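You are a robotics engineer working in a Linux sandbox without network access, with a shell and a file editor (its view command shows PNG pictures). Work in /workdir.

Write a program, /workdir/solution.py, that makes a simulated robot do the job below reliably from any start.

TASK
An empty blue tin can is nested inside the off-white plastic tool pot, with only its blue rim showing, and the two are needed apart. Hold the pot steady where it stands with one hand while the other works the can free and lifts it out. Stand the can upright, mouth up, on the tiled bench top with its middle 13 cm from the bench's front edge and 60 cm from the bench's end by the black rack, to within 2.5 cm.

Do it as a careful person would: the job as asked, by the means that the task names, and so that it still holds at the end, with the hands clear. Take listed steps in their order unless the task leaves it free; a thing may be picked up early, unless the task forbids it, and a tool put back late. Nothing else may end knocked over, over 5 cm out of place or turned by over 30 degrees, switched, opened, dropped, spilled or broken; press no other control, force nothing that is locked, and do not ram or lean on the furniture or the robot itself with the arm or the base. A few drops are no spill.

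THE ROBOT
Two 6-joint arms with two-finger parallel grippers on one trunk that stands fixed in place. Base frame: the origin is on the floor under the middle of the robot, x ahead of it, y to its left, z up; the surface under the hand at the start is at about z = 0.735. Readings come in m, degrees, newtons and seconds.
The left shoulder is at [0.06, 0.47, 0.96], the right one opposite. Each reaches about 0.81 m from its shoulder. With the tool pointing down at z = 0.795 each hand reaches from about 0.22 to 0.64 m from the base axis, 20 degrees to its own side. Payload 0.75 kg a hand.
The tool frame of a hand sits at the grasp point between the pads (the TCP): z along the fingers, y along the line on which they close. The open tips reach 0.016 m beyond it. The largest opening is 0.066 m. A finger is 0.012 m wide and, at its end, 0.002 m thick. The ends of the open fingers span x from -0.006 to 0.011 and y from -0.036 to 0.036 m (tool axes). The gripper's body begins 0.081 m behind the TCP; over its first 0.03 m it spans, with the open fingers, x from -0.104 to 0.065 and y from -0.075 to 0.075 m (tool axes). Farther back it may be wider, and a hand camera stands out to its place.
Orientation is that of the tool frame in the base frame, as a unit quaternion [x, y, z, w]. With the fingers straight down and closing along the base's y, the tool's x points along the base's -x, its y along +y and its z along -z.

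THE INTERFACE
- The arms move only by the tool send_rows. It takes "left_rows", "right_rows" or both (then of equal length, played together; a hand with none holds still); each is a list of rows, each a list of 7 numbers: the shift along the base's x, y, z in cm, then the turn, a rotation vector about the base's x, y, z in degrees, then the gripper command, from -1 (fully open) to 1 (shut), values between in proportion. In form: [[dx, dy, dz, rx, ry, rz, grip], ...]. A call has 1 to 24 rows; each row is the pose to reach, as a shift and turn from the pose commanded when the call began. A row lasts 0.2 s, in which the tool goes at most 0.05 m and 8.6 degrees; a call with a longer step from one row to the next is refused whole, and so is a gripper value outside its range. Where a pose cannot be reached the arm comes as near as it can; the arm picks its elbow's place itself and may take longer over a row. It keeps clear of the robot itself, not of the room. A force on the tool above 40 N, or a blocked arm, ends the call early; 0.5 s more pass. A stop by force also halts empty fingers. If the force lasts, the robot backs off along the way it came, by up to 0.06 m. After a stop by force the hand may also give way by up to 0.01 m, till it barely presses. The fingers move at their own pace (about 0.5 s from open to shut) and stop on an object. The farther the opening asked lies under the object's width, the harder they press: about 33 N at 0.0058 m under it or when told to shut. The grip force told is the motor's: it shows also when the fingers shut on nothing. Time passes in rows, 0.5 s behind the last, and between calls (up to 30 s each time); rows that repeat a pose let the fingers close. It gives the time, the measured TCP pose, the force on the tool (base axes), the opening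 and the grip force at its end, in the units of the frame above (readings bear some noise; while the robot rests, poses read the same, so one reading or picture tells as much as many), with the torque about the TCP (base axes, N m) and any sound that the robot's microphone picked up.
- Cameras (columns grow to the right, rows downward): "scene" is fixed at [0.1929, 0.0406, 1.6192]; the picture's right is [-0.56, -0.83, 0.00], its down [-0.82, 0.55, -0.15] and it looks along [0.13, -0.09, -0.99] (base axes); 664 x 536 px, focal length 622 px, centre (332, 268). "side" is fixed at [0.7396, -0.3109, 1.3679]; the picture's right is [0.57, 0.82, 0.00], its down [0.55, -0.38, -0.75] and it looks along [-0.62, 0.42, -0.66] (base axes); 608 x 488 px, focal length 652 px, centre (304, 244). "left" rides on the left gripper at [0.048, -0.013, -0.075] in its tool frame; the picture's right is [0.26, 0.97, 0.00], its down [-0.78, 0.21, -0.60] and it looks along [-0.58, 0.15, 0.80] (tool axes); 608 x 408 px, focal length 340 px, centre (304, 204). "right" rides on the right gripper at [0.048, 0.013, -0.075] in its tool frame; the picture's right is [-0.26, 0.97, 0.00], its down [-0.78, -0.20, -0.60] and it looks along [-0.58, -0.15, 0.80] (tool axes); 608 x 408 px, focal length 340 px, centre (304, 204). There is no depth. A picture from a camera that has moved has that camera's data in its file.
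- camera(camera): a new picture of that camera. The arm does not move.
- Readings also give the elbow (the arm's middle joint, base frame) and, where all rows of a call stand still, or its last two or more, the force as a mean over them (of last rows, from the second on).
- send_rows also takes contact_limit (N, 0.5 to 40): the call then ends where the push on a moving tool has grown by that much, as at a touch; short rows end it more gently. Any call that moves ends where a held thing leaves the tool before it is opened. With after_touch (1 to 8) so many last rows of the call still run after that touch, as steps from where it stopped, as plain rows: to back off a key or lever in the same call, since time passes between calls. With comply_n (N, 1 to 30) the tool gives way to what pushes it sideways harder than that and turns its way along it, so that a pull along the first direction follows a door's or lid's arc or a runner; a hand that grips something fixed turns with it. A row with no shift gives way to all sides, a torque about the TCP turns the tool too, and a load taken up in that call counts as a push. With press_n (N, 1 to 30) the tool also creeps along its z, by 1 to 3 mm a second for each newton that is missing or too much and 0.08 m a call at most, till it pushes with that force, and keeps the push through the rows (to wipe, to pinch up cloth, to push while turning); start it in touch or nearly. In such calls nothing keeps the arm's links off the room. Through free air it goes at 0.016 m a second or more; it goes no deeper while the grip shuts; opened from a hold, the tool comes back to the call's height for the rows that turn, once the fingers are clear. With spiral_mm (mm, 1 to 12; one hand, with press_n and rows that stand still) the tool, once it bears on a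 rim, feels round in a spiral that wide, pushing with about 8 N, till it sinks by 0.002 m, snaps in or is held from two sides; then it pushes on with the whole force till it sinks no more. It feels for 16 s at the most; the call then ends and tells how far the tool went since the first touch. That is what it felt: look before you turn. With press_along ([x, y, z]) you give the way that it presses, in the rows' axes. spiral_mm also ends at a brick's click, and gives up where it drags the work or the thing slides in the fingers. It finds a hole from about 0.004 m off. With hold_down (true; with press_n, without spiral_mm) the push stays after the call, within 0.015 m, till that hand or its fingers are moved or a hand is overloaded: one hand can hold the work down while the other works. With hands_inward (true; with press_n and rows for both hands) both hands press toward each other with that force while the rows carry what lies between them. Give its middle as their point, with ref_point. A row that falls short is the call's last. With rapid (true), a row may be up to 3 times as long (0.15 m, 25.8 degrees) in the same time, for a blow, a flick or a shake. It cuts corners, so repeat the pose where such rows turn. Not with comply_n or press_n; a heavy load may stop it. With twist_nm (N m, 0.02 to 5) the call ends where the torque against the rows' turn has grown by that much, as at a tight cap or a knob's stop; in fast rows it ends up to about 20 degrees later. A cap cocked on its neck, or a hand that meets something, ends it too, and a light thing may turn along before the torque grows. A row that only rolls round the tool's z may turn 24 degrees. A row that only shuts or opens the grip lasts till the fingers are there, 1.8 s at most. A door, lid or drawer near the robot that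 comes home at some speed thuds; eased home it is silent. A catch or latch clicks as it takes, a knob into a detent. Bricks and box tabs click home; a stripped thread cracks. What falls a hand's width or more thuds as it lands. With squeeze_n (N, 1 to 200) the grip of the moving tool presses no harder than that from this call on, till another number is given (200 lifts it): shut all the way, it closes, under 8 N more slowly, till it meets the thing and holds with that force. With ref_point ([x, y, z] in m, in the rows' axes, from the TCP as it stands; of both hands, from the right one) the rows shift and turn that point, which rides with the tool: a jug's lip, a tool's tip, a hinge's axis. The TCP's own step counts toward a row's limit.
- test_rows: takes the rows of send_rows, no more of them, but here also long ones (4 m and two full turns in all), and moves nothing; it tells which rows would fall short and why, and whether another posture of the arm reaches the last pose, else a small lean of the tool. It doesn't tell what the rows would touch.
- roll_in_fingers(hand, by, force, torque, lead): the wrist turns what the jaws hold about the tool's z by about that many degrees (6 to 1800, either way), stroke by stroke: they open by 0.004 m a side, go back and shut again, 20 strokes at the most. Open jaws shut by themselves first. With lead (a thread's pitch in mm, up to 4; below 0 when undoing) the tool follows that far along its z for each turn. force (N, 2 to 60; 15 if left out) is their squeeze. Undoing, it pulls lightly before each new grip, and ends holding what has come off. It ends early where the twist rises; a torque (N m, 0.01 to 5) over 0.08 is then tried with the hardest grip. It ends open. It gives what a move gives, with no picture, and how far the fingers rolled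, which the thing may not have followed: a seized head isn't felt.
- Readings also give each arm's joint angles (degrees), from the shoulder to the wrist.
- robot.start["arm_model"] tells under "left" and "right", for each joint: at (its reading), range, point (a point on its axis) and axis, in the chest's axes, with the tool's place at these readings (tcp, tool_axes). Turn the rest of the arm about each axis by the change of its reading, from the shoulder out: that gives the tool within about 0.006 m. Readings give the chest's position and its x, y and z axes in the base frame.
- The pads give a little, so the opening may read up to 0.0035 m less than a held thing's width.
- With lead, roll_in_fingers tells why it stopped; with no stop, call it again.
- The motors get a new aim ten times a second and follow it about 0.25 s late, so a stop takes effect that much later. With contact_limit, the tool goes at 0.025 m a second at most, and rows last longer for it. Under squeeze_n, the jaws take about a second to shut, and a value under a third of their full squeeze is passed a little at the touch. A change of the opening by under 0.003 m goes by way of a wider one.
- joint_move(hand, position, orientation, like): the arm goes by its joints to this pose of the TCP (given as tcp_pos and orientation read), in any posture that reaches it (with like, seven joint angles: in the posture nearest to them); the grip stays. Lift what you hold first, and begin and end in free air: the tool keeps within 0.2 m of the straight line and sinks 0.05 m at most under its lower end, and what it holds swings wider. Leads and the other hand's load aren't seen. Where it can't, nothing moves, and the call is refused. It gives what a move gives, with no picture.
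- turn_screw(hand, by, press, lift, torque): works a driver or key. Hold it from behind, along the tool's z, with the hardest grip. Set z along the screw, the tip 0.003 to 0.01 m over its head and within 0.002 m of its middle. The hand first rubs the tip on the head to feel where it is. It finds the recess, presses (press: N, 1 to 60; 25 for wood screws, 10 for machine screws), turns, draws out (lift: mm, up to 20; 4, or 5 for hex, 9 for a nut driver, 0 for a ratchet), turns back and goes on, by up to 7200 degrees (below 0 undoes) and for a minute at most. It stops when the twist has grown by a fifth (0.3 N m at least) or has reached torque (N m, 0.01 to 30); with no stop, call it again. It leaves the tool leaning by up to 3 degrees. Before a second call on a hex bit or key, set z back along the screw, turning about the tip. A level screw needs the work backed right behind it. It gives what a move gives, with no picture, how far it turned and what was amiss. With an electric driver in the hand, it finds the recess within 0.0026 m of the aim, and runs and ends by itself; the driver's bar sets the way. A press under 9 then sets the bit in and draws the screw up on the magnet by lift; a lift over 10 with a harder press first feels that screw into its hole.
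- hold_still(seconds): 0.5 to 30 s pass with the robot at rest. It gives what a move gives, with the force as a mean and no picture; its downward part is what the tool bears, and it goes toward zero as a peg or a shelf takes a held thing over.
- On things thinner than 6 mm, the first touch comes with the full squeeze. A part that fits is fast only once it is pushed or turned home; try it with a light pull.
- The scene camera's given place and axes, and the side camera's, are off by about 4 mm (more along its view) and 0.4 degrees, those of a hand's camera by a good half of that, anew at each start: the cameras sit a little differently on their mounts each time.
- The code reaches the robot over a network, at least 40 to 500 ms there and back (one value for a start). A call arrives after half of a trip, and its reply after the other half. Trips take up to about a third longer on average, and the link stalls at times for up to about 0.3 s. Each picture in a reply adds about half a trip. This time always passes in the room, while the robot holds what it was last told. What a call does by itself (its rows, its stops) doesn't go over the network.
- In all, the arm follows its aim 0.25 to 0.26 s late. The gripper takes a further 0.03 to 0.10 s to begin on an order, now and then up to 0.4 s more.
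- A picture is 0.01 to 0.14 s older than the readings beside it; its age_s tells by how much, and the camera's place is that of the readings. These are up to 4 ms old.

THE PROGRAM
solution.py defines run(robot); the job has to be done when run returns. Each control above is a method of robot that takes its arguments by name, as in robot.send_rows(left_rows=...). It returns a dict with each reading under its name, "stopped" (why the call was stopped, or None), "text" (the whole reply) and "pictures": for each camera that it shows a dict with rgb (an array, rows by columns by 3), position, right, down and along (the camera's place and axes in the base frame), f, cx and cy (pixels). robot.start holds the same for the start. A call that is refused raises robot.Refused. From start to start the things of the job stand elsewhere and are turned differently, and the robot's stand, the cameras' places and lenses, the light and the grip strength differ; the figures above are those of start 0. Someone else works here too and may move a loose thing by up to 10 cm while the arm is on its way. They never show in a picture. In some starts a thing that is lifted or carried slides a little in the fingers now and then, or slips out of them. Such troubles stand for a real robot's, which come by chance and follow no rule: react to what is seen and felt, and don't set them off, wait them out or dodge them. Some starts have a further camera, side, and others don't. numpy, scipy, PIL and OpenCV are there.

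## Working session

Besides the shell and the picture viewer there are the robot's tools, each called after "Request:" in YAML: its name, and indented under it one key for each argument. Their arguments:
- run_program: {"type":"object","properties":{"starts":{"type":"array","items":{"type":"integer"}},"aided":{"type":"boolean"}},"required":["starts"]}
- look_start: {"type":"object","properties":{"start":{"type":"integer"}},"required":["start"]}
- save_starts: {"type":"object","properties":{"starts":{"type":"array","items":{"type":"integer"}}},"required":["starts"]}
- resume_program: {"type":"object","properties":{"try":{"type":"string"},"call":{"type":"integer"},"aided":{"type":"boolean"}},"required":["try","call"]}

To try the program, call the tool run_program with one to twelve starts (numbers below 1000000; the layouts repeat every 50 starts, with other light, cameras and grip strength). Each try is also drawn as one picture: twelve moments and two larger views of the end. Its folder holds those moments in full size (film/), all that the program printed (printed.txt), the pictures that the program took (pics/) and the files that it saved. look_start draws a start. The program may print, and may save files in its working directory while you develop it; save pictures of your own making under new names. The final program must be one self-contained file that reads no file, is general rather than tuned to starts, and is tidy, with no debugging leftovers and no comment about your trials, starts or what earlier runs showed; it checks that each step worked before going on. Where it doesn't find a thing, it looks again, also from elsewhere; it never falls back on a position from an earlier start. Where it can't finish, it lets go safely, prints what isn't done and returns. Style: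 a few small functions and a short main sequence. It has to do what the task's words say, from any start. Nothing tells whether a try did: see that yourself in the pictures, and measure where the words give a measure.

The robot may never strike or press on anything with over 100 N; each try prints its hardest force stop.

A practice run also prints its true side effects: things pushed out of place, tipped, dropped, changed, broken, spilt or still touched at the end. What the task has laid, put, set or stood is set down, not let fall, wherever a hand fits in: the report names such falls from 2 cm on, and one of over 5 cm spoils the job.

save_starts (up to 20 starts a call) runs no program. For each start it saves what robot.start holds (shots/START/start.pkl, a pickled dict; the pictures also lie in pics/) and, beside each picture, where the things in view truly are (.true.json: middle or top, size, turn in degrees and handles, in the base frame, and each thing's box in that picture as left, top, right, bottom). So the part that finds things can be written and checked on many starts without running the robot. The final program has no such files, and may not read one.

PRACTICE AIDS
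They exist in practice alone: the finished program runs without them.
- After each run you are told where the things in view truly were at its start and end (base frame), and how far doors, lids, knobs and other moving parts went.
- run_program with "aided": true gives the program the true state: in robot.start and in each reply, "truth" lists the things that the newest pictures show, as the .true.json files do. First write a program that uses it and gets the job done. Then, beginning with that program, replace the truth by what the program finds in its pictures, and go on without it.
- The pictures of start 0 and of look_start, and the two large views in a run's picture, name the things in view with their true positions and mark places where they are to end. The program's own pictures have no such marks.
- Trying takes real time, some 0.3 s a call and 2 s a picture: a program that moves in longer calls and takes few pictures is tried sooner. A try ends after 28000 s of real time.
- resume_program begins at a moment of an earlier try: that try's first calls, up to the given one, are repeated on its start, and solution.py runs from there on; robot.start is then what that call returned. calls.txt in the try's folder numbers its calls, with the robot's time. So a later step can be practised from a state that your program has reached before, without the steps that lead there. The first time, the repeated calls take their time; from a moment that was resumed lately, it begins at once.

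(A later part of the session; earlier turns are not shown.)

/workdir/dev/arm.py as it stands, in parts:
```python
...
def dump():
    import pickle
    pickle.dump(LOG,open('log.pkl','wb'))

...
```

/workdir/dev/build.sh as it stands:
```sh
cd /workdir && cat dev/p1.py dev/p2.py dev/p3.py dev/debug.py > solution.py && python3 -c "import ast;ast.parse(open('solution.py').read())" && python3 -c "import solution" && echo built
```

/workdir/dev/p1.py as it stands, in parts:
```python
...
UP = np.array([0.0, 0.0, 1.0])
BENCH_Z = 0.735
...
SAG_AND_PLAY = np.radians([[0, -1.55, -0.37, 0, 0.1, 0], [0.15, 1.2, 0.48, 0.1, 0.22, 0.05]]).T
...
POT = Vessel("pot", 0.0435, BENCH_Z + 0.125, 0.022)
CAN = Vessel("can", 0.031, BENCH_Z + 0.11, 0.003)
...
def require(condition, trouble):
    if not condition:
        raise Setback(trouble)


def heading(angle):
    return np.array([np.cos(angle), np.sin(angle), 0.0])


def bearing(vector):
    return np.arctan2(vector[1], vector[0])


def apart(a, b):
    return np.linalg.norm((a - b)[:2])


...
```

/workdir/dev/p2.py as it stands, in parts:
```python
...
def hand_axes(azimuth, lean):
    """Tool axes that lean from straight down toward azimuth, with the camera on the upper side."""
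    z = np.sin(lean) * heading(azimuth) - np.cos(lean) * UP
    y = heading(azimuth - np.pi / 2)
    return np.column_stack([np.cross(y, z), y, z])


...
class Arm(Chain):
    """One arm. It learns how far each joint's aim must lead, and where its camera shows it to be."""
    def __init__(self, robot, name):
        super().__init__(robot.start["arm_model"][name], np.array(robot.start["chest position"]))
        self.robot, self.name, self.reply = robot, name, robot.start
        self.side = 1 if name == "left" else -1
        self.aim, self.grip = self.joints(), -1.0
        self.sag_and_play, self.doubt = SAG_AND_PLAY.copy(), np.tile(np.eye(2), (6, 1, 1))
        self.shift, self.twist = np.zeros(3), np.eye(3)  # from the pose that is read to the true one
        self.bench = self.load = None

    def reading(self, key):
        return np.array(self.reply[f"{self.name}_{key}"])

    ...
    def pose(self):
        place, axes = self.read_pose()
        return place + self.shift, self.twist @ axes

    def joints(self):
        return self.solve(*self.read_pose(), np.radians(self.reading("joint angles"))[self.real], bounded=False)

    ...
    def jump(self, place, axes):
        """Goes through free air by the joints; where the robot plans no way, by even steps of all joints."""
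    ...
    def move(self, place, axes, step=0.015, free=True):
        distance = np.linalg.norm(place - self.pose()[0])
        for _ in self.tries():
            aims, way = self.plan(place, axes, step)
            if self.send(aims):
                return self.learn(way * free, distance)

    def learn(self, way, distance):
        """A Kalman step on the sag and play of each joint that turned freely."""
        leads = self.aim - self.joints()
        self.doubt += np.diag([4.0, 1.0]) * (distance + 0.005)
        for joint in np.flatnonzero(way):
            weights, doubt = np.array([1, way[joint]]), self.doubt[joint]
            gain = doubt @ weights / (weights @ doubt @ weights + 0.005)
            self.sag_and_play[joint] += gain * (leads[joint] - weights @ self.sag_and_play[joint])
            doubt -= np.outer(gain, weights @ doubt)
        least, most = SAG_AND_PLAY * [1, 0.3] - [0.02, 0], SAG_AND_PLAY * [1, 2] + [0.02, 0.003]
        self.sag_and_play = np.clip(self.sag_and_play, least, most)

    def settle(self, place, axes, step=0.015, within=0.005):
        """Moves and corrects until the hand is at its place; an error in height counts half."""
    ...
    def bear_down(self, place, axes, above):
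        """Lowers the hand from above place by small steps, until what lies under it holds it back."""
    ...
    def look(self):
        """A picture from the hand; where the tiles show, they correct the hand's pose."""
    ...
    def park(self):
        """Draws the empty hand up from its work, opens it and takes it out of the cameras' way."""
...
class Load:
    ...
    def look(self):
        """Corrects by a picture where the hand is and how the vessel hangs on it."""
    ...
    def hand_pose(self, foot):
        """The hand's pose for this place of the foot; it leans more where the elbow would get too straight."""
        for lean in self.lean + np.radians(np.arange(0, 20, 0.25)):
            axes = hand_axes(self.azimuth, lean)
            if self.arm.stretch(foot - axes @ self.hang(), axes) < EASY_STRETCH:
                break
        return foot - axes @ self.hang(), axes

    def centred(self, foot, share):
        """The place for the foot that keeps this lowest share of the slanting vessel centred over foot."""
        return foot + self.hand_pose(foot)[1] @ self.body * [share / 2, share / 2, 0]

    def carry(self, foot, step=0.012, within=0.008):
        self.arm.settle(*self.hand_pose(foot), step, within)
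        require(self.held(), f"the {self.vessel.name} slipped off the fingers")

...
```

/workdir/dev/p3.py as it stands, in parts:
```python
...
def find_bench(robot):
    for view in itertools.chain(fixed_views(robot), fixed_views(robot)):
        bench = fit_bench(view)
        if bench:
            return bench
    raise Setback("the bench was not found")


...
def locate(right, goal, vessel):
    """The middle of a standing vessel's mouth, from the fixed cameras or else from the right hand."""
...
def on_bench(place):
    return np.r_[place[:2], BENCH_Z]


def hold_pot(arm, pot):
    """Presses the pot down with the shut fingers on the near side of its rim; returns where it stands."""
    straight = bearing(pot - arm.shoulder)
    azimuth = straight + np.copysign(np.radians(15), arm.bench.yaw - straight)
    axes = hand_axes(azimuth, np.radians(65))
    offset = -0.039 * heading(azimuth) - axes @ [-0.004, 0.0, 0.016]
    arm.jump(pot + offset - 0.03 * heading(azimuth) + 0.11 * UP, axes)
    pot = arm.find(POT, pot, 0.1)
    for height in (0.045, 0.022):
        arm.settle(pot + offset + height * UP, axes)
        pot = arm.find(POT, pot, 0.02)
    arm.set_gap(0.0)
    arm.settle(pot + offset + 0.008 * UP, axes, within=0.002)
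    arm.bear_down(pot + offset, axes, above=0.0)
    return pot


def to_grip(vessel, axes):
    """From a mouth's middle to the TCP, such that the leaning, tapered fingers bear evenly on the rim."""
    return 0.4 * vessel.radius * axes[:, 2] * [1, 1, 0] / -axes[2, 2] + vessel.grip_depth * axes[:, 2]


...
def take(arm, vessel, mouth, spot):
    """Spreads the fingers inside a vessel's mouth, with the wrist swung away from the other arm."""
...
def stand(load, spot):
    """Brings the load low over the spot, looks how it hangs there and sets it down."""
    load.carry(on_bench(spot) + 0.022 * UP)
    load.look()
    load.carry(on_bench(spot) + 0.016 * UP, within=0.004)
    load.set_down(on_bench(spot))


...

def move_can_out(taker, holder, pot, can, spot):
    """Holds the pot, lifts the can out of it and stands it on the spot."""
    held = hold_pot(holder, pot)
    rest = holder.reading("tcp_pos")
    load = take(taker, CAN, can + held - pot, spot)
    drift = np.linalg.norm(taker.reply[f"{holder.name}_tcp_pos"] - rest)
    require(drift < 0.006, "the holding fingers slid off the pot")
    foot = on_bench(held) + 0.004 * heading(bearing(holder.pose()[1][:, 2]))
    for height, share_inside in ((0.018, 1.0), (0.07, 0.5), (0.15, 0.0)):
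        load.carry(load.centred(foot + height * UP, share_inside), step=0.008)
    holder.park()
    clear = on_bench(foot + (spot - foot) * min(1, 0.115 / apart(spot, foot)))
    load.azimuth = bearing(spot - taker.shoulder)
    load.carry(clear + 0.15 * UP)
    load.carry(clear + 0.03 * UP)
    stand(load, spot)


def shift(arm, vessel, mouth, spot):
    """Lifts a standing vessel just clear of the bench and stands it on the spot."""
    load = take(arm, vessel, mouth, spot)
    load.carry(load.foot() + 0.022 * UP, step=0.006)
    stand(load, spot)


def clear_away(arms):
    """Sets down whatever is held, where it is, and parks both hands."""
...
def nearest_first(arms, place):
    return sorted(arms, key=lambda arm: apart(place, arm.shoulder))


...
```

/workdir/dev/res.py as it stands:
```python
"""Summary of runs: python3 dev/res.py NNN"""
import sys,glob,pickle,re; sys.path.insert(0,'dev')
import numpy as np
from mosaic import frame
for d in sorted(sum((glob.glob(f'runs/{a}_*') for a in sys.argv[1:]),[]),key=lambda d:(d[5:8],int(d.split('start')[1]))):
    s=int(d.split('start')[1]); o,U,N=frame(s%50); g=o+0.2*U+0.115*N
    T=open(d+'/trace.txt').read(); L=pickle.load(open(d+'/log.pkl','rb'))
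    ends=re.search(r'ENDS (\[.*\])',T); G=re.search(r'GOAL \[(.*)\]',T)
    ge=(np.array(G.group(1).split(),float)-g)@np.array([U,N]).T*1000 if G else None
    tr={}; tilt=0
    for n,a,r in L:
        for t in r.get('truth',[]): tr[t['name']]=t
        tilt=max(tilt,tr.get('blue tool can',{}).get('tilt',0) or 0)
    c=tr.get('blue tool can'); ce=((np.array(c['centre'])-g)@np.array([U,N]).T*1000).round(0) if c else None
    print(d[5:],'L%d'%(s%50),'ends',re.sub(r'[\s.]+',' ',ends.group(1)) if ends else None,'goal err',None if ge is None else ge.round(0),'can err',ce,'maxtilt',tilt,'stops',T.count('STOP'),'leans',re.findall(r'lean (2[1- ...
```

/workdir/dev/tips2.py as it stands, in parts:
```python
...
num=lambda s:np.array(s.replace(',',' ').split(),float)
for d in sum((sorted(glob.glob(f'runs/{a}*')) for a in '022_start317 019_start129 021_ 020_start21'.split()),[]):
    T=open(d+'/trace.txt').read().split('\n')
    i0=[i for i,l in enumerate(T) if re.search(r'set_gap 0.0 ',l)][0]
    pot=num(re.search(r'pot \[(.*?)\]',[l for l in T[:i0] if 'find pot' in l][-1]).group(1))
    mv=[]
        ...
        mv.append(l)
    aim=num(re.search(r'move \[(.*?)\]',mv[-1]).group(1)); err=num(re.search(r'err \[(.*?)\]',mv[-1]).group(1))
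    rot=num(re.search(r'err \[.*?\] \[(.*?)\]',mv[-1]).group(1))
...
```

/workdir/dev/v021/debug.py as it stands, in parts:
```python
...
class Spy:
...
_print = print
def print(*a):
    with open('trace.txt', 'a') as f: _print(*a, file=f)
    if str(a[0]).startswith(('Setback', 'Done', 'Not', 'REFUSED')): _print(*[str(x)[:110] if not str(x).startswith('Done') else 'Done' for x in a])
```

```bash
cd /workdir && python3 - <<'E'
import re
p=open('dev/p2.py').read()
p=p.replace("""        self.aim, self.grip = self.joints(), -1.0
""","""        self.aim, self.grip = self.joints() + SAG_AND_PLAY[:, 0], -1.0
""")
p=p.replace("""        leads = self.aim - self.joints()
        self.doubt += np.diag([4.0, 1.0]) * (distance + 0.005)
        for joint in np.flatnonzero(way):
            weights, doubt = np.array([1, way[joint]]), self.doubt[joint]
            gain = doubt @ weights / (weights @ doubt @ weights + 0.005)
            self.sag_and_play[joint] += gain * (leads[joint] - weights @ self.sag_and_play[joint])
""","""        surprise = self.aim - self.joints() - self.sag_and_play[:, 0] - way * self.sag_and_play[:, 1]
        self.doubt += np.diag([4.0, 1.0]) * (distance + 0.005)
        for joint in np.flatnonzero(way * (np.abs(surprise) < 0.035)):
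            weights, doubt = np.array([1, way[joint]]), self.doubt[joint]
            gain = doubt @ weights / (weights @ doubt @ weights + 0.005)
            self.sag_and_play[joint] += gain * surprise[joint]
""")
open('dev/p2.py','w').write(p)
p=open('dev/p3.py').read()
p=p.replace("offset = -0.039 * heading(azimuth)","offset = -0.04 * heading(azimuth)")
old=p[p.index('def move_can_out'):p.index('def shift(')]
new='''def work_free(load, pot, away):
    """Lifts the can out of the pot, keeping it away from the holding fingers, and more so where it rubs on them."""
    foot = on_bench(pot) + 0.005 * away + 0.003 * heading(load.azimuth)
    for height, share_inside in ((0.018, 1.0), (0.045, 0.75), (0.075, 0.5), (0.15, 0.0)):
        for _ in range(4):
            load.arm.move(*load.hand_pose(load.centred(foot + height * UP, share_inside)), step=0.008)
            lag = BENCH_Z + height - load.foot()[2]
            if lag < 0.015:
                break
            print("RUBS", lag)  #DBG
            foot += 0.003 * away
        require(load.held(), "the can slipped off the fingers")
        require(lag < 0.015, "the can does not come free")


def move_can_out(taker, holder, pot, can, spot):
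    """Holds the pot, lifts the can out of it and stands it on the spot."""
    held = hold_pot(holder, pot)
    rest = holder.reading("tcp_pos")
    load = take(taker, CAN, can + held - pot, spot)
    drift = np.linalg.norm(taker.reply[f"{holder.name}_tcp_pos"] - rest)
    require(drift < 0.006, "the holding fingers slid off the pot")
    work_free(load, held, heading(bearing(holder.pose()[1][:, 2])))
    holder.park()
    clear = on_bench(held + (spot - held) * min(1, 0.115 / apart(spot, held)))
    load.azimuth = bearing(spot - taker.shoulder)
    load.carry(clear + 0.15 * UP)
    load.carry(clear + 0.03 * UP)
    stand(load, spot)


'''
p=p.replace(old,new)
open('dev/p3.py','w').write(p)
E
sed -i "s/('Setback', 'Done', 'Not', 'REFUSED')/('Setback', 'Done', 'Not', 'REFUSED', 'RUBS')/" dev/debug.py
cat > dev/lift.py <<'E'
"""can relative to pot (away from holder, outward) while lifting: python3 dev/lift.py NNN"""
import sys,glob,re,numpy as np
num=lambda s:np.array(s.replace(',',' ').split(),float)
for d in sum((sorted(glob.glob(f'runs/{a}*')) for a in sys.argv[1:]),[]):
    T=open(d+'/trace.txt').read().split('\n')
    i0=[i for i,l in enumerate(T) if re.search(r'set_gap 0.0 ',l)][0]
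    pot=num(re.search(r'pot \[(.*?)\]',[l for l in T[:i0] if 'find pot' in l][-1]).group(1))
    mv=[]
    for l in T[i0+1:]:
        if ' move ' not in l: break
        mv.append(l)
    aim=num(re.search(r'move \[(.*?)\]',mv[-1]).group(1))
    u=(pot-aim)*[1,1,0]; u/=np.linalg.norm(u); w=np.cross([0,0,1],u)*(1 if ' L ' in mv[-1] else -1)
    p0=num(re.search(r'pot \[(.*?)\]',T[i0]).group(1)); p1=num(re.search(r'pot \[(.*?)\]',mv[-1]).group(1))
    rel=[]; on=False
    for l in T[i0:]:
        on=on or 'set_gap 0.066' in l
        m=re.search(r'pot \[(.*?)\] y\S+ t(\d+).* can \[(.*?)\] y\S+ t(\d+)',l)
        if m and on and ' move ' in l:
            p,c=num(m.group(1)),num(m.group(3)); e=num(re.search(r'err \[(.*?)\]',l).group(1))
            rel.append('(%d %d|z%d t%s e%d|p%d%s)'%(1000*(c-p)@u,1000*(c-p)@w,1000*(c[2]-.794),m.group(4),e[2],1000*(p-p1)@u,'' if m.group(2)=='0' else ' T'+m.group(2)))
            if c[2]>0.9: break
    print(d[5:],'press %.0f'%(1000*(p1-p0)@u),' '.join(rel[:7]))
E
sh dev/build.sh && python3 -m py_compile solution.py
```

```text
built
```

Request:
run_program:
  starts: [317,129,326,333,334,339,335,349,309,344,311,338]
  aided: true

```text
start 317: the program ran to its end; ended at 111 s after 64 calls; force stops 0; side effects: none; picture: runs/026_start317/film.png
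truly, at the start (base frame, m): white tool pot middle [0.484, -0.074, 0.798], turned -45.0 degrees; blue tool can middle [0.487, -0.077, 0.794], turned -45.0 degrees; tiled bench top top [0.778, -0.354, 0.735], turned -45.0 degrees; green carrier bag middle [0.545, 0.244, 0.762]; brown scrap board middle [0.545, 0.276, 0.746], turned -70.0 degrees; yellow scrap board middle [0.615, 0.231, 0.758], turned -13.0 degrees; key scrap board middle [0.615, 0.198, 0.746], turned -35.0 degrees
truly, at the end (base frame, m): white tool pot middle [0.486, -0.075, 0.798], turned -44.0 degrees; blue tool can middle [0.32, 0.109, 0.79], turned -38.0 degrees; tiled bench top top [0.778, -0.354, 0.735], turned -45.0 degrees; white woven sack middle [0.585, 0.635, 0.846], turned -45.0 degrees; cooker less key middle [0.692, 0.397, 0.895], slid to -0.0 (shut 0.0, open 0.001); cooker timer key middle [0.711, 0.401, 0.895], slid to -0.0 (shut 0.0, open 0.001); cooker more key middle [0.709, 0.379, 0.895], slid to -0.0 (shut 0.0, open 0.001); brown scrap board middle [0.545, 0.276, 0.746], turned -70.0 degrees
truly, parts that move: cooker less key slides from 0 (shut) to 1 (open) mm: -0 at the start, -0 to -0 on the way, -0 at the end; cooker timer key slides from 0 (shut) to 1 (open) mm: -0 at the start, -0 to -0 on the way, -0 at the end; cooker more key slides from 0 (shut) to 1 (open) mm: -0 at the start, -0 to -0 on the way, -0 at the end; long nose pliers handle turns from 0 (shut) to 32 (open) degrees: 0 at the start, 0 to 0 on the way, 0 at the end
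Done

start 129: the program ran to its end; ended at 121 s after 66 calls; force stops 0; side effects: none; picture: runs/026_start129/film.png
truly, at the start (base frame, m): white tool pot middle [0.57, -0.038, 0.798], turned -45.0 degrees; blue tool can middle [0.573, -0.042, 0.794], turned -45.0 degrees; tiled bench top top [0.884, -0.389, 0.735], turned -45.0 degrees; green carrier bag middle [0.651, 0.209, 0.762]; brown scrap board middle [0.651, 0.24, 0.746], turned -70.0 degrees
truly, at the end (base frame, m): white tool pot middle [0.569, -0.039, 0.798], turned -47.0 degrees; blue tool can middle [0.421, 0.068, 0.79], turned -47.0 degrees
truly, parts that move: long nose pliers handle turns from 0 (shut) to 32 (open) degrees: 0 at the start, 0 to 0 on the way, 0 at the end
Done

start 326: the program ran to its end; ended at 113 s after 65 calls; force stops 0; side effects: none; picture: runs/026_start326/film.png
truly, at the start (base frame, m): white tool pot middle [0.508, -0.169, 0.798], turned -45.0 degrees; blue tool can middle [0.512, -0.173, 0.794], turned -45.0 degrees; tiled bench top top [0.778, -0.424, 0.735], turned -45.0 degrees; green carrier bag middle [0.545, 0.173, 0.762]; brown scrap board middle [0.545, 0.205, 0.746], turned -70.0 degrees; yellow scrap board middle [0.615, 0.16, 0.758], turned -13.0 degrees; key scrap board middle [0.615, 0.127, 0.746], turned -35.0 degrees
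truly, at the end (base frame, m): white tool pot middle [0.509, -0.17, 0.798], turned -44.0 degrees; blue tool can middle [0.32, 0.042, 0.79], turned -31.0 degrees; white woven sack middle [0.585, 0.564, 0.846], turned -45.0 degrees
truly, parts that move: long nose pliers handle turns from 0 (shut) to 32 (open) degrees: 0 at the start, 0 to 0 on the way, 0 at the end
Done

start 333: the program ran to its end; ended at 112 s after 66 calls; force stops 0; side effects: none; picture: runs/026_start333/film.png
truly, at the start (base frame, m): white tool pot middle [0.526, 0.059, 0.798], turned -45.0 degrees; blue tool can middle [0.53, 0.056, 0.794], turned -45.0 degrees; tiled bench top top [0.813, -0.318, 0.735], turned -45.0 degrees; green carrier bag middle [0.581, 0.279, 0.762]; brown scrap board middle [0.58, 0.311, 0.746], turned -70.0 degrees; cooker less key middle [0.728, 0.432, 0.895], slid to -0.0 (shut 0.0, open 0.001); yellow scrap board middle [0.651, 0.266, 0.758], turned -13.0 degrees; cooker more key middle [0.745, 0.415, 0.895], slid to -0.0 (shut 0.0, open 0.001); key scrap board middle [0.651, 0.233, 0.746], turned -35.0 degrees; cooker timer key middle [0.747, 0.437, 0.895], slid to -0.0 (shut 0.0, open 0.001); cooker rice key middle [0.762, 0.398, 0.895], slid to -0.0 (shut 0.0, open 0.001); cooker soup key middle [0.764, 0.42, 0.895], slid to -0.0 (shut 0.0, open 0.001); cooker milk key middle [0.779, 0.381, 0.894], slid to -0.0 (shut 0.0, open 0.001); cooker fry key middle [0.781, 0.403, 0.894], slid to -0.0 (shut 0.0, open 0.001); cooker lock key middle [0.796, 0.364, 0.894], slid to -0.0 (shut 0.0, open 0.001); cooker boil key middle [0.798, 0.385, 0.894], slid to -0.0 (shut 0.0, open 0.001)
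truly, at the end (base frame, m): white tool pot middle [0.526, 0.06, 0.798], turned -45.0 degrees; blue tool can middle [0.356, 0.138, 0.79], turned -32.0 degrees; tiled bench top top [0.813, -0.318, 0.735], turned -45.0 degrees; white woven sack middle [0.621, 0.67, 0.846], turned -45.0 degrees; brown scrap board middle [0.58, 0.311, 0.746], turned -70.0 degrees; green carrier bag middle [0.581, 0.279, 0.762]
truly, parts that move: cooker less key slides from 0 (shut) to 1 (open) mm: -0 at the start, -0 to -0 on the way, -0 at the end; cooker more key slides from 0 (shut) to 1 (open) mm: -0 at the start, -0 to -0 on the way, -0 at the end; cooker timer key slides from 0 (shut) to 1 (open) mm: -0 at the start, -0 to -0 on the way, -0 at the end; cooker rice key slides from 0 (shut) to 1 (open) mm: -0 at the start, -0 to -0 on the way, -0 at the end; cooker soup key slides from 0 (shut) to 1 (open) mm: -0 at the start, -0 to -0 on the way, -0 at the end; cooker milk key slides from 0 (shut) to 1 (open) mm: -0 at the start, -0 to -0 on the way, -0 at the end; cooker fry key slides from 0 (shut) to 1 (open) mm: -0 at the start, -0 to -0 on the way, -0 at the end; cooker lock key slides from 0 (shut) to 1 (open) mm: -0 at the start, -0 to -0 on the way, -0 at the end
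RUBS 0.016809084228874838
Done

start 334: the program ran to its end; ended at 125 s after 66 calls; force stops 0; side effects: none; picture: runs/026_start334/film.png
truly, at the start (base frame, m): white tool pot middle [0.536, -0.126, 0.798], turned -45.0 degrees; blue tool can middle [0.54, -0.129, 0.794], turned -45.0 degrees; tiled bench top top [0.778, -0.353, 0.735], turned -45.0 degrees; green carrier bag middle [0.545, 0.244, 0.762]; brown scrap board middle [0.545, 0.276, 0.746], turned -70.0 degrees; yellow scrap board middle [0.615, 0.231, 0.758], turned -13.0 degrees; key scrap board middle [0.615, 0.198, 0.746], turned -35.0 degrees
truly, at the end (base frame, m): white tool pot middle [0.541, -0.128, 0.798], turned -44.0 degrees; blue tool can middle [0.324, 0.107, 0.79], turned -31.0 degrees; tiled bench top top [0.778, -0.353, 0.735], turned -45.0 degrees; brown scrap board middle [0.545, 0.276, 0.746], turned -70.0 degrees
truly, parts that move: long nose pliers handle turns from 0 (shut) to 32 (open) degrees: 0 at the start, 0 to 0 on the way, 0 at the end; black clip jaw turns from 0 (shut) to 28 (open) degrees: -0 at the start, -0 to -0 on the way, -0 at the end; cooker power key slides from 0 (shut) to 2 (open) mm: -0 at the start, -0 to -0 on the way, -0 at the end
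REFUSED jump
Done

start 339: the program ran to its end; ended at 130 s after 66 calls; force stops 0; side effects: none; picture: runs/026_start339/film.png
truly, at the start (base frame, m): white tool pot middle [0.505, 0.038, 0.798], turned -45.0 degrees; blue tool can middle [0.508, 0.035, 0.794], turned -45.0 degrees; tiled bench top top [0.813, -0.318, 0.735], turned -45.0 degrees; green carrier bag middle [0.581, 0.279, 0.762]; brown scrap board middle [0.58, 0.311, 0.746], turned -70.0 degrees; yellow scrap board middle [0.651, 0.266, 0.758], turned -13.0 degrees; key scrap board middle [0.651, 0.233, 0.746], turned -35.0 degrees
truly, at the end (base frame, m): white tool pot middle [0.505, 0.039, 0.798], turned -46.0 degrees; blue tool can middle [0.356, 0.138, 0.79], turned -32.0 degrees; white woven sack middle [0.621, 0.67, 0.846], turned -45.0 degrees
Done

start 335: the program ran to its end; ended at 120 s after 67 calls; force stops 0; side effects: none; picture: runs/026_start335/film.png
truly, at the start (base frame, m): white tool pot middle [0.557, 0.02, 0.798], turned -45.0 degrees; blue tool can middle [0.561, 0.016, 0.794], turned -45.0 degrees; tiled bench top top [0.849, -0.354, 0.735], turned -45.0 degrees; green carrier bag middle [0.616, 0.244, 0.762]; brown scrap board middle [0.615, 0.276, 0.746], turned -70.0 degrees; yellow scrap board middle [0.686, 0.231, 0.758], turned -13.0 degrees; key scrap board middle [0.686, 0.198, 0.746], turned -35.0 degrees; stored circuit board middle [0.745, 0.401, 0.755], turned -48.0 degrees
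truly, at the end (base frame, m): white tool pot middle [0.558, 0.019, 0.798], turned -45.0 degrees; blue tool can middle [0.39, 0.104, 0.79], turned -30.0 degrees
Done

start 349: the program ran to its end; ended at 114 s after 66 calls; force stops 0; side effects: none; picture: runs/026_start349/film.png
truly, at the start (base frame, m): white tool pot middle [0.533, -0.123, 0.798], turned -45.0 degrees; blue tool can middle [0.537, -0.126, 0.794], turned -45.0 degrees; tiled bench top top [0.849, -0.424, 0.735], turned -45.0 degrees; green carrier bag middle [0.616, 0.173, 0.762]; brown scrap board middle [0.615, 0.205, 0.746], turned -70.0 degrees; yellow scrap board middle [0.686, 0.16, 0.758], turned -13.0 degrees
truly, at the end (base frame, m): white tool pot middle [0.533, -0.123, 0.798], turned -45.0 degrees; blue tool can middle [0.386, 0.035, 0.79], turned -40.0 degrees; tiled bench top top [0.849, -0.424, 0.735], turned -45.0 degrees; white woven sack middle [0.656, 0.565, 0.846], turned -45.0 degrees
truly, parts that move: long nose pliers handle turns from 0 (shut) to 32 (open) degrees: 0 at the start, 0 to 0 on the way, 0 at the end
Done

start 309: the program ran to its end; ended at 271 s after 119 calls; force stops 0; side effects: none; picture: runs/026_start309/film.png
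truly, at the start (base frame, m): white tool pot middle [0.634, -0.224, 0.798], turned -45.0 degrees; blue tool can middle [0.638, -0.228, 0.794], turned -45.0 degrees; tiled bench top top [0.849, -0.424, 0.735], turned -45.0 degrees; green carrier bag middle [0.616, 0.173, 0.762]; brown scrap board middle [0.615, 0.205, 0.746], turned -70.0 degrees
truly, at the end (base frame, m): white tool pot middle [0.644, -0.22, 0.798], turned -46.0 degrees; blue tool can middle [0.389, 0.037, 0.79], turned -35.0 degrees; white woven sack middle [0.656, 0.564, 0.846], turned -45.0 degrees
Done

start 344: the program ran to its end; ended at 222 s after 120 calls; force stops 0; side effects: none; picture: runs/026_start344/film.png
truly, at the start (base frame, m): white tool pot middle [0.649, -0.168, 0.798], turned -45.0 degrees; blue tool can middle [0.653, -0.172, 0.794], turned -45.0 degrees; tiled bench top top [0.849, -0.354, 0.735], turned -45.0 degrees; green carrier bag middle [0.616, 0.244, 0.762]; brown scrap board middle [0.615, 0.276, 0.746], turned -70.0 degrees; key scrap board middle [0.686, 0.198, 0.746], turned -35.0 degrees; yellow scrap board middle [0.686, 0.231, 0.758], turned -13.0 degrees
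truly, at the end (base frame, m): white tool pot middle [0.653, -0.17, 0.798], turned -39.0 degrees; blue tool can middle [0.394, 0.111, 0.79], turned -37.0 degrees; tiled bench top top [0.849, -0.354, 0.735], turned -45.0 degrees
truly, parts that move: long nose pliers handle turns from 0 (shut) to 32 (open) degrees: 0 at the start, 0 to 0 on the way, 0 at the end
Done

start 311: the program ran to its end; ended at 124 s after 68 calls; force stops 0; side effects: none; picture: runs/026_start311/film.png
truly, at the start (base frame, m): white tool pot middle [0.537, -0.198, 0.798], turned -45.0 degrees; blue tool can middle [0.541, -0.202, 0.794], turned -45.0 degrees; tiled bench top top [0.778, -0.424, 0.735], turned -45.0 degrees; green carrier bag middle [0.545, 0.173, 0.762]; brown scrap board middle [0.545, 0.205, 0.746], turned -70.0 degrees; key scrap board middle [0.615, 0.127, 0.746], turned -35.0 degrees; yellow scrap board middle [0.615, 0.16, 0.758], turned -13.0 degrees
truly, at the end (base frame, m): white tool pot middle [0.537, -0.199, 0.798], turned -43.0 degrees; blue tool can middle [0.324, 0.044, 0.79], turned -29.0 degrees; white woven sack middle [0.585, 0.564, 0.846], turned -45.0 degrees
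truly, parts that move: long nose pliers handle turns from 0 (shut) to 32 (open) degrees: 0 at the start, 0 to 0 on the way, 0 at the end
Done

start 338: the program ran to its end; ended at 124 s after 67 calls; force stops 0; side effects: none; picture: runs/026_start338/film.png
truly, at the start (base frame, m): white tool pot middle [0.483, -0.002, 0.798], turned -45.0 degrees; blue tool can middle [0.486, -0.006, 0.794], turned -45.0 degrees; tiled bench top top [0.884, -0.389, 0.735], turned -45.0 degrees
truly, at the end (base frame, m): white tool pot middle [0.484, -0.003, 0.798], turned -43.0 degrees; blue tool can middle [0.422, 0.082, 0.79], turned -46.0 degrees
RUBS 0.016603632974904192
Done
```

```bash
cd /workdir && python3 dev/lift.py 026; python3 dev/res.py 026 | sed 's/ends \[[^]]*\]//' | cut -c1-150; grep -B3 -A3 "REFUSED" runs/026_start334/trace.txt | cut -c1-200; grep -B3 -A2 RUBS runs/026_start333/trace.txt | tr -s ' ' | cut -c1-220; python3 dev/tips.py 026_
```

```text
026_start129 press 1 (0 0|z3 t3 e-6|p0) (0 -7|z38 t2 e-5|p0) (0 -5|z71 t4 e-1|p0) (0 -13|z147 t8 e0|p0)
026_start309 press 0 (3 -2|z9 t2 e-7|p0) (5 -2|z43 t3 e0|p0) (6 -1|z73 t3 e0|p0) (5 -7|z151 t7 e2|p0)
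026_start311 press 0 (6 -2|z7 t1 e-7|p0) (7 0|z41 t2 e0|p0) (7 0|z72 t3 e0|p0) (10 -1|z147 t4 e0|p0)
026_start317 press 0 (2 -4|z7 t0 e-7|p2) (3 -1|z41 t2 e0|p2) (0 0|z70 t3 e0|p2) (0 0|z148 t4 e1|p2)
026_start326 press 0 (2 -3|z9 t1 e-6|p1) (4 2|z44 t3 e2|p2) (3 0|z75 t4 e2|p2) (2 0|z147 t3 e0|p2)
026_start333 press 0 (1 0|z0 t0 e-15|p0) (6 0|z12 t1 e-4|p0) (6 1|z43 t3 e0|p0) (7 0|z70 t4 e-2|p0) (6 -5|z151 t10 e4|p0)
026_start334 press 0 (2 1|z7 t2 e-6|p5) (2 0|z42 t2 e0|p5) (0 2|z72 t2 e0|p5) (-4 1|z149 t2 e1|p5)
026_start335 press 0 (1 0|z6 t8 e-9|p0) (4 -5|z41 t7 e-1|p0) (1 -8|z73 t8 e0|p0) (5 -15|z155 t12 e6|p0)
026_start338 press 0 (2 3|z1 t0 e-10|p1) (5 2|z16 t1 e-1|p1) (6 0|z43 t1 e0|p1) (7 1|z74 t1 e0|p1) (8 -3|z151 t4 e2|p1)
026_start339 press 1 (4 0|z2 t3 e-12|p0) (5 -3|z38 t4 e-3|p0) (6 -1|z72 t6 e0|p0) (13 -8|z152 t11 e5|p0)
026_start344 press 0 (3 -2|z4 t2 e-9|p0) (4 -3|z41 t4 e0|p0) (3 -3|z70 t5 e-1|p0) (4 -11|z146 t9 e1|p0)
026_start349 press 0 (2 -1|z10 t1 e-3|p0) (4 -2|z38 t0 e-1|p0) (5 -2|z71 t1 e1|p0) (8 -3|z146 t1 e2|p0)
026_start129 L29  goal err [15. -3.] can err [-1. -4.] maxtilt 8 stops 0 leans ['32'] held None [-2.9 0.6 3.6]
026_start309 L9  goal err [-1.  6.] can err [-1.  1.] maxtilt 8 stops 0 leans ['25', '26'] held [-1.5 1.1 1.4] [-1.7 0.2 1.7] [1.7 1.5 1.7] None [-0.5
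026_start311 L11  goal err [-4.  1.] can err [-2. 10.] maxtilt 6 stops 0 leans [] held None [ 1.1 -3. -0.3]
026_start317 L17  goal err [3. 3.] can err [-1.  3.] maxtilt 7 stops 0 leans ['25'] held None None
026_start326 L26  goal err [-3. -9.] can err [-3.  6.] maxtilt 7 stops 0 leans [] held None [0.5 0.7 0.3]
026_start333 L33  goal err [ 2. -6.] can err [ 4. -1.] maxtilt 10 stops 0 leans ['24'] held None [ 1.4 -2.2 2.9]
026_start334 L34  goal err [ 6. 12.] can err [4. 4.] maxtilt 6 stops 0 leans ['27'] held [ 1.8 -0.2 1. ] [0.1 1.1 1.8]
026_start335 L35  goal err [8. 3.] can err [ 2. -1.] maxtilt 13 stops 0 leans ['32'] held [-1.3 -2.9 1.1] [ 0. -0.2 2.8]
026_start338 L38  goal err [-4. -0.] can err [-10.   6.] maxtilt 8 stops 0 leans ['32'] held None [1.6 1.9 2.7]
026_start339 L39  goal err [-4. -0.] can err [ 4. -1.] maxtilt 11 stops 0 leans ['21'] held [-2.4 -0.6 0.8] [-0. 0.2 0.7]
026_start344 L44  goal err [-14.  11.] can err [-1.  7.] maxtilt 9 stops 0 leans ['32', '32', '32'] held [1.5 2.3 0.2] [1.9 3.8 0.4] [0.6 0.3 1.5] Non
026_start349 L49  goal err [9. 3.] can err [-2. -3.] maxtilt 6 stops 0 leans [] held [-0.6 0.8 1.2] [-0.8 1.6 -0.7]
 43 t74 L move [ 0.5051 -0.0871  0.8814] err [ -1.3   2.3 -18.3] [1.1 0.8 0.1] F [  8.3 -14.3 -11. ] gap 0.0 | pot [0.541, -0.128, 0.798] y-44.0 t0; can [0.538, -0.124, 0.945] y-44.0 t3;
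 44 t77 L move [ 0.4605 -0.0555  0.9542] err [ 0.7 -1.1  3.6] [-0.1 -0.2  0.4] F [ 10.4 -15.8  -7. ] gap 0.0 | pot [0.541, -0.128, 0.798] y-44.0 t0; can [0.539, -0.124, 0.947] y-44.0 t3;
 45 t78 L set_gap 0.066 at [ 0.4606 -0.0564  0.9573] F [  7.9 -14.8  -4.9] gap 0.0661 | pot [0.541, -0.128, 0.798] y-44.0 t0; can [0.539, -0.124, 0.948] y-44.0 t3;
REFUSED jump
 47 t89 L jump [0.34   0.4699 1.0901] err [ 1.  -0.1  4.2] q [  0.1 -15.    0.   99.5   0.   94.8  89.5] lean 0
 48 t93 R move [ 0.4667 -0.0341  0.9945] err [-1.1  1.7 -2.4] [-0.   0.4 -0.1] F [-16.8 -17.7  -7.4] gap 0.0382 | pot [0.541, -0.128, 0.798] y-44.0 t0; can [0.453, -0.039, 0.939] y-34.0 t3;
 49 t96 R move [ 0.4666 -0.0343  0.8751] err [-1.  -1.1 -0.9] [-0.1  0.3 -0.1] F [-0.5  0.2  3.4] gap 0.0383 | pot [0.541, -0.128, 0.798] y-44.0 t0; can [0.456, -0.044, 0.821] y-36.0 t3;
 mouth 0.031 None score 0.53
 held None
 40 t65 L move [0.5265 0.0528 0.8581] err [ -2.8 1.2 -15.8] [ 0.9 1.3 -0.3] F [ 25.6 -22.3 -5.3] gap 0.029 | pot [0.526, 0.06, 0.798] y-45.0 t0; can [0.527, 0.061, 0.794] y-45.0 t0;
RUBS 0.016809084228874838
 41 t66 L move [0.5286 0.0553 0.8591] err [-0.8 1.8 -4.9] [0.4 0.8 0.4] F [ 25.7 -22.1 -7.7] gap 0.029 | pot [0.526, 0.06, 0.798] y-45.0 t0; can [0.532, 0.063, 0.806] y-45.0 t1;
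 42 t68 L move [0.5279 0.0567 0.886 ] err [-0.6 0.5 0.4] [-0.1 0.1 0.1] F [ -2.4 2.3 -11.7] gap 0.0293 | pot [0.526, 0.06, 0.798] y-45.0 t0; can [0.532, 0.062, 0.838] y-45.0 t3;
```

View /workdir/dev/tmp.png

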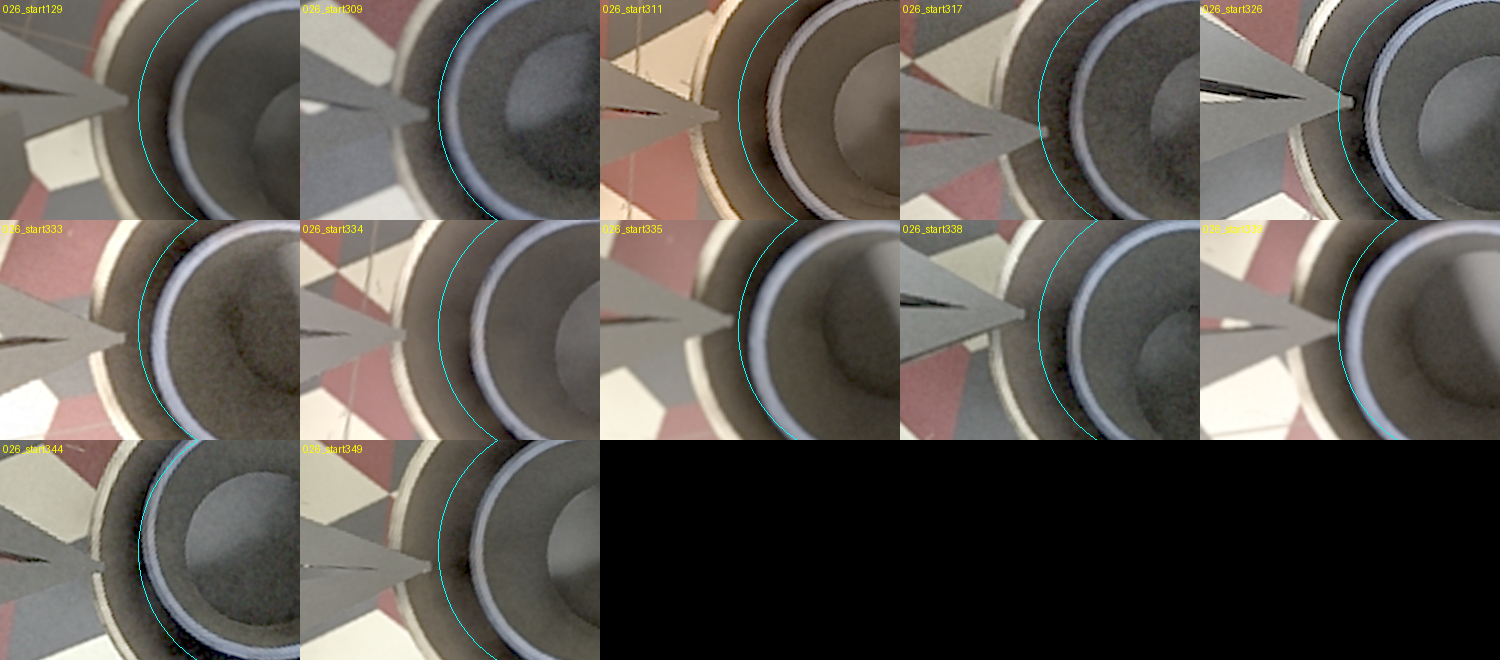

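```bash
cd /workdir && sed -i 's/offset = -0.04 \* heading(azimuth)/offset = -0.039 * heading(azimuth)/' dev/p3.py && cat > dev/probe.py <<'EOF'


# ---- collect pictures of the pressing fingers
def run(robot):
    robot = Spy(robot); out = []
    left, right = arms = Arm(robot, "left"), Arm(robot, "right")
    clear_away(arms)
    left.bench = right.bench = find_bench(robot)
    pot = locate(right, np.array([0.35, 0.07, CAN.top]), POT)
    taker, arm = nearest_first(arms, pot)
    straight = bearing(pot - arm.shoulder)
    azimuth = straight + np.copysign(np.radians(15), arm.bench.yaw - straight)
    axes = hand_axes(azimuth, np.radians(65))
    pot = hold_pot(arm, pot)
    az = bearing(pot - taker.shoulder) - taker.side * np.radians(20)
    A = hand_axes(az, np.radians(24))
    taker.jump(pot + to_grip(CAN, A) + 0.115 * UP - 0.03 * heading(az), A)
    for d in (0.003, -0.003, -0.006, None):
        out.append((arm.look().__dict__, taker.look().__dict__, pot, azimuth, arm.pose()))
        if d is None: break
        offset = (d - 0.039) * heading(azimuth) - axes @ [-0.004, 0.0, 0.016]
        arm.move(arm.pose()[0] + 0.012 * UP, axes, step=0.006)
        arm.settle(pot + offset + 0.01 * UP, axes, within=0.002)
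        try: arm.bear_down(pot + offset, axes, above=0.0)
        except Setback as e: _print(e); break
    pickle.dump(out, open('probe.pkl', 'wb'))
    clear_away(arms)
EOF
cat dev/p1.py dev/p2.py dev/p3.py dev/debug.py dev/probe.py > solution.py && python3 -m py_compile solution.py
```

```text
(no output)
```

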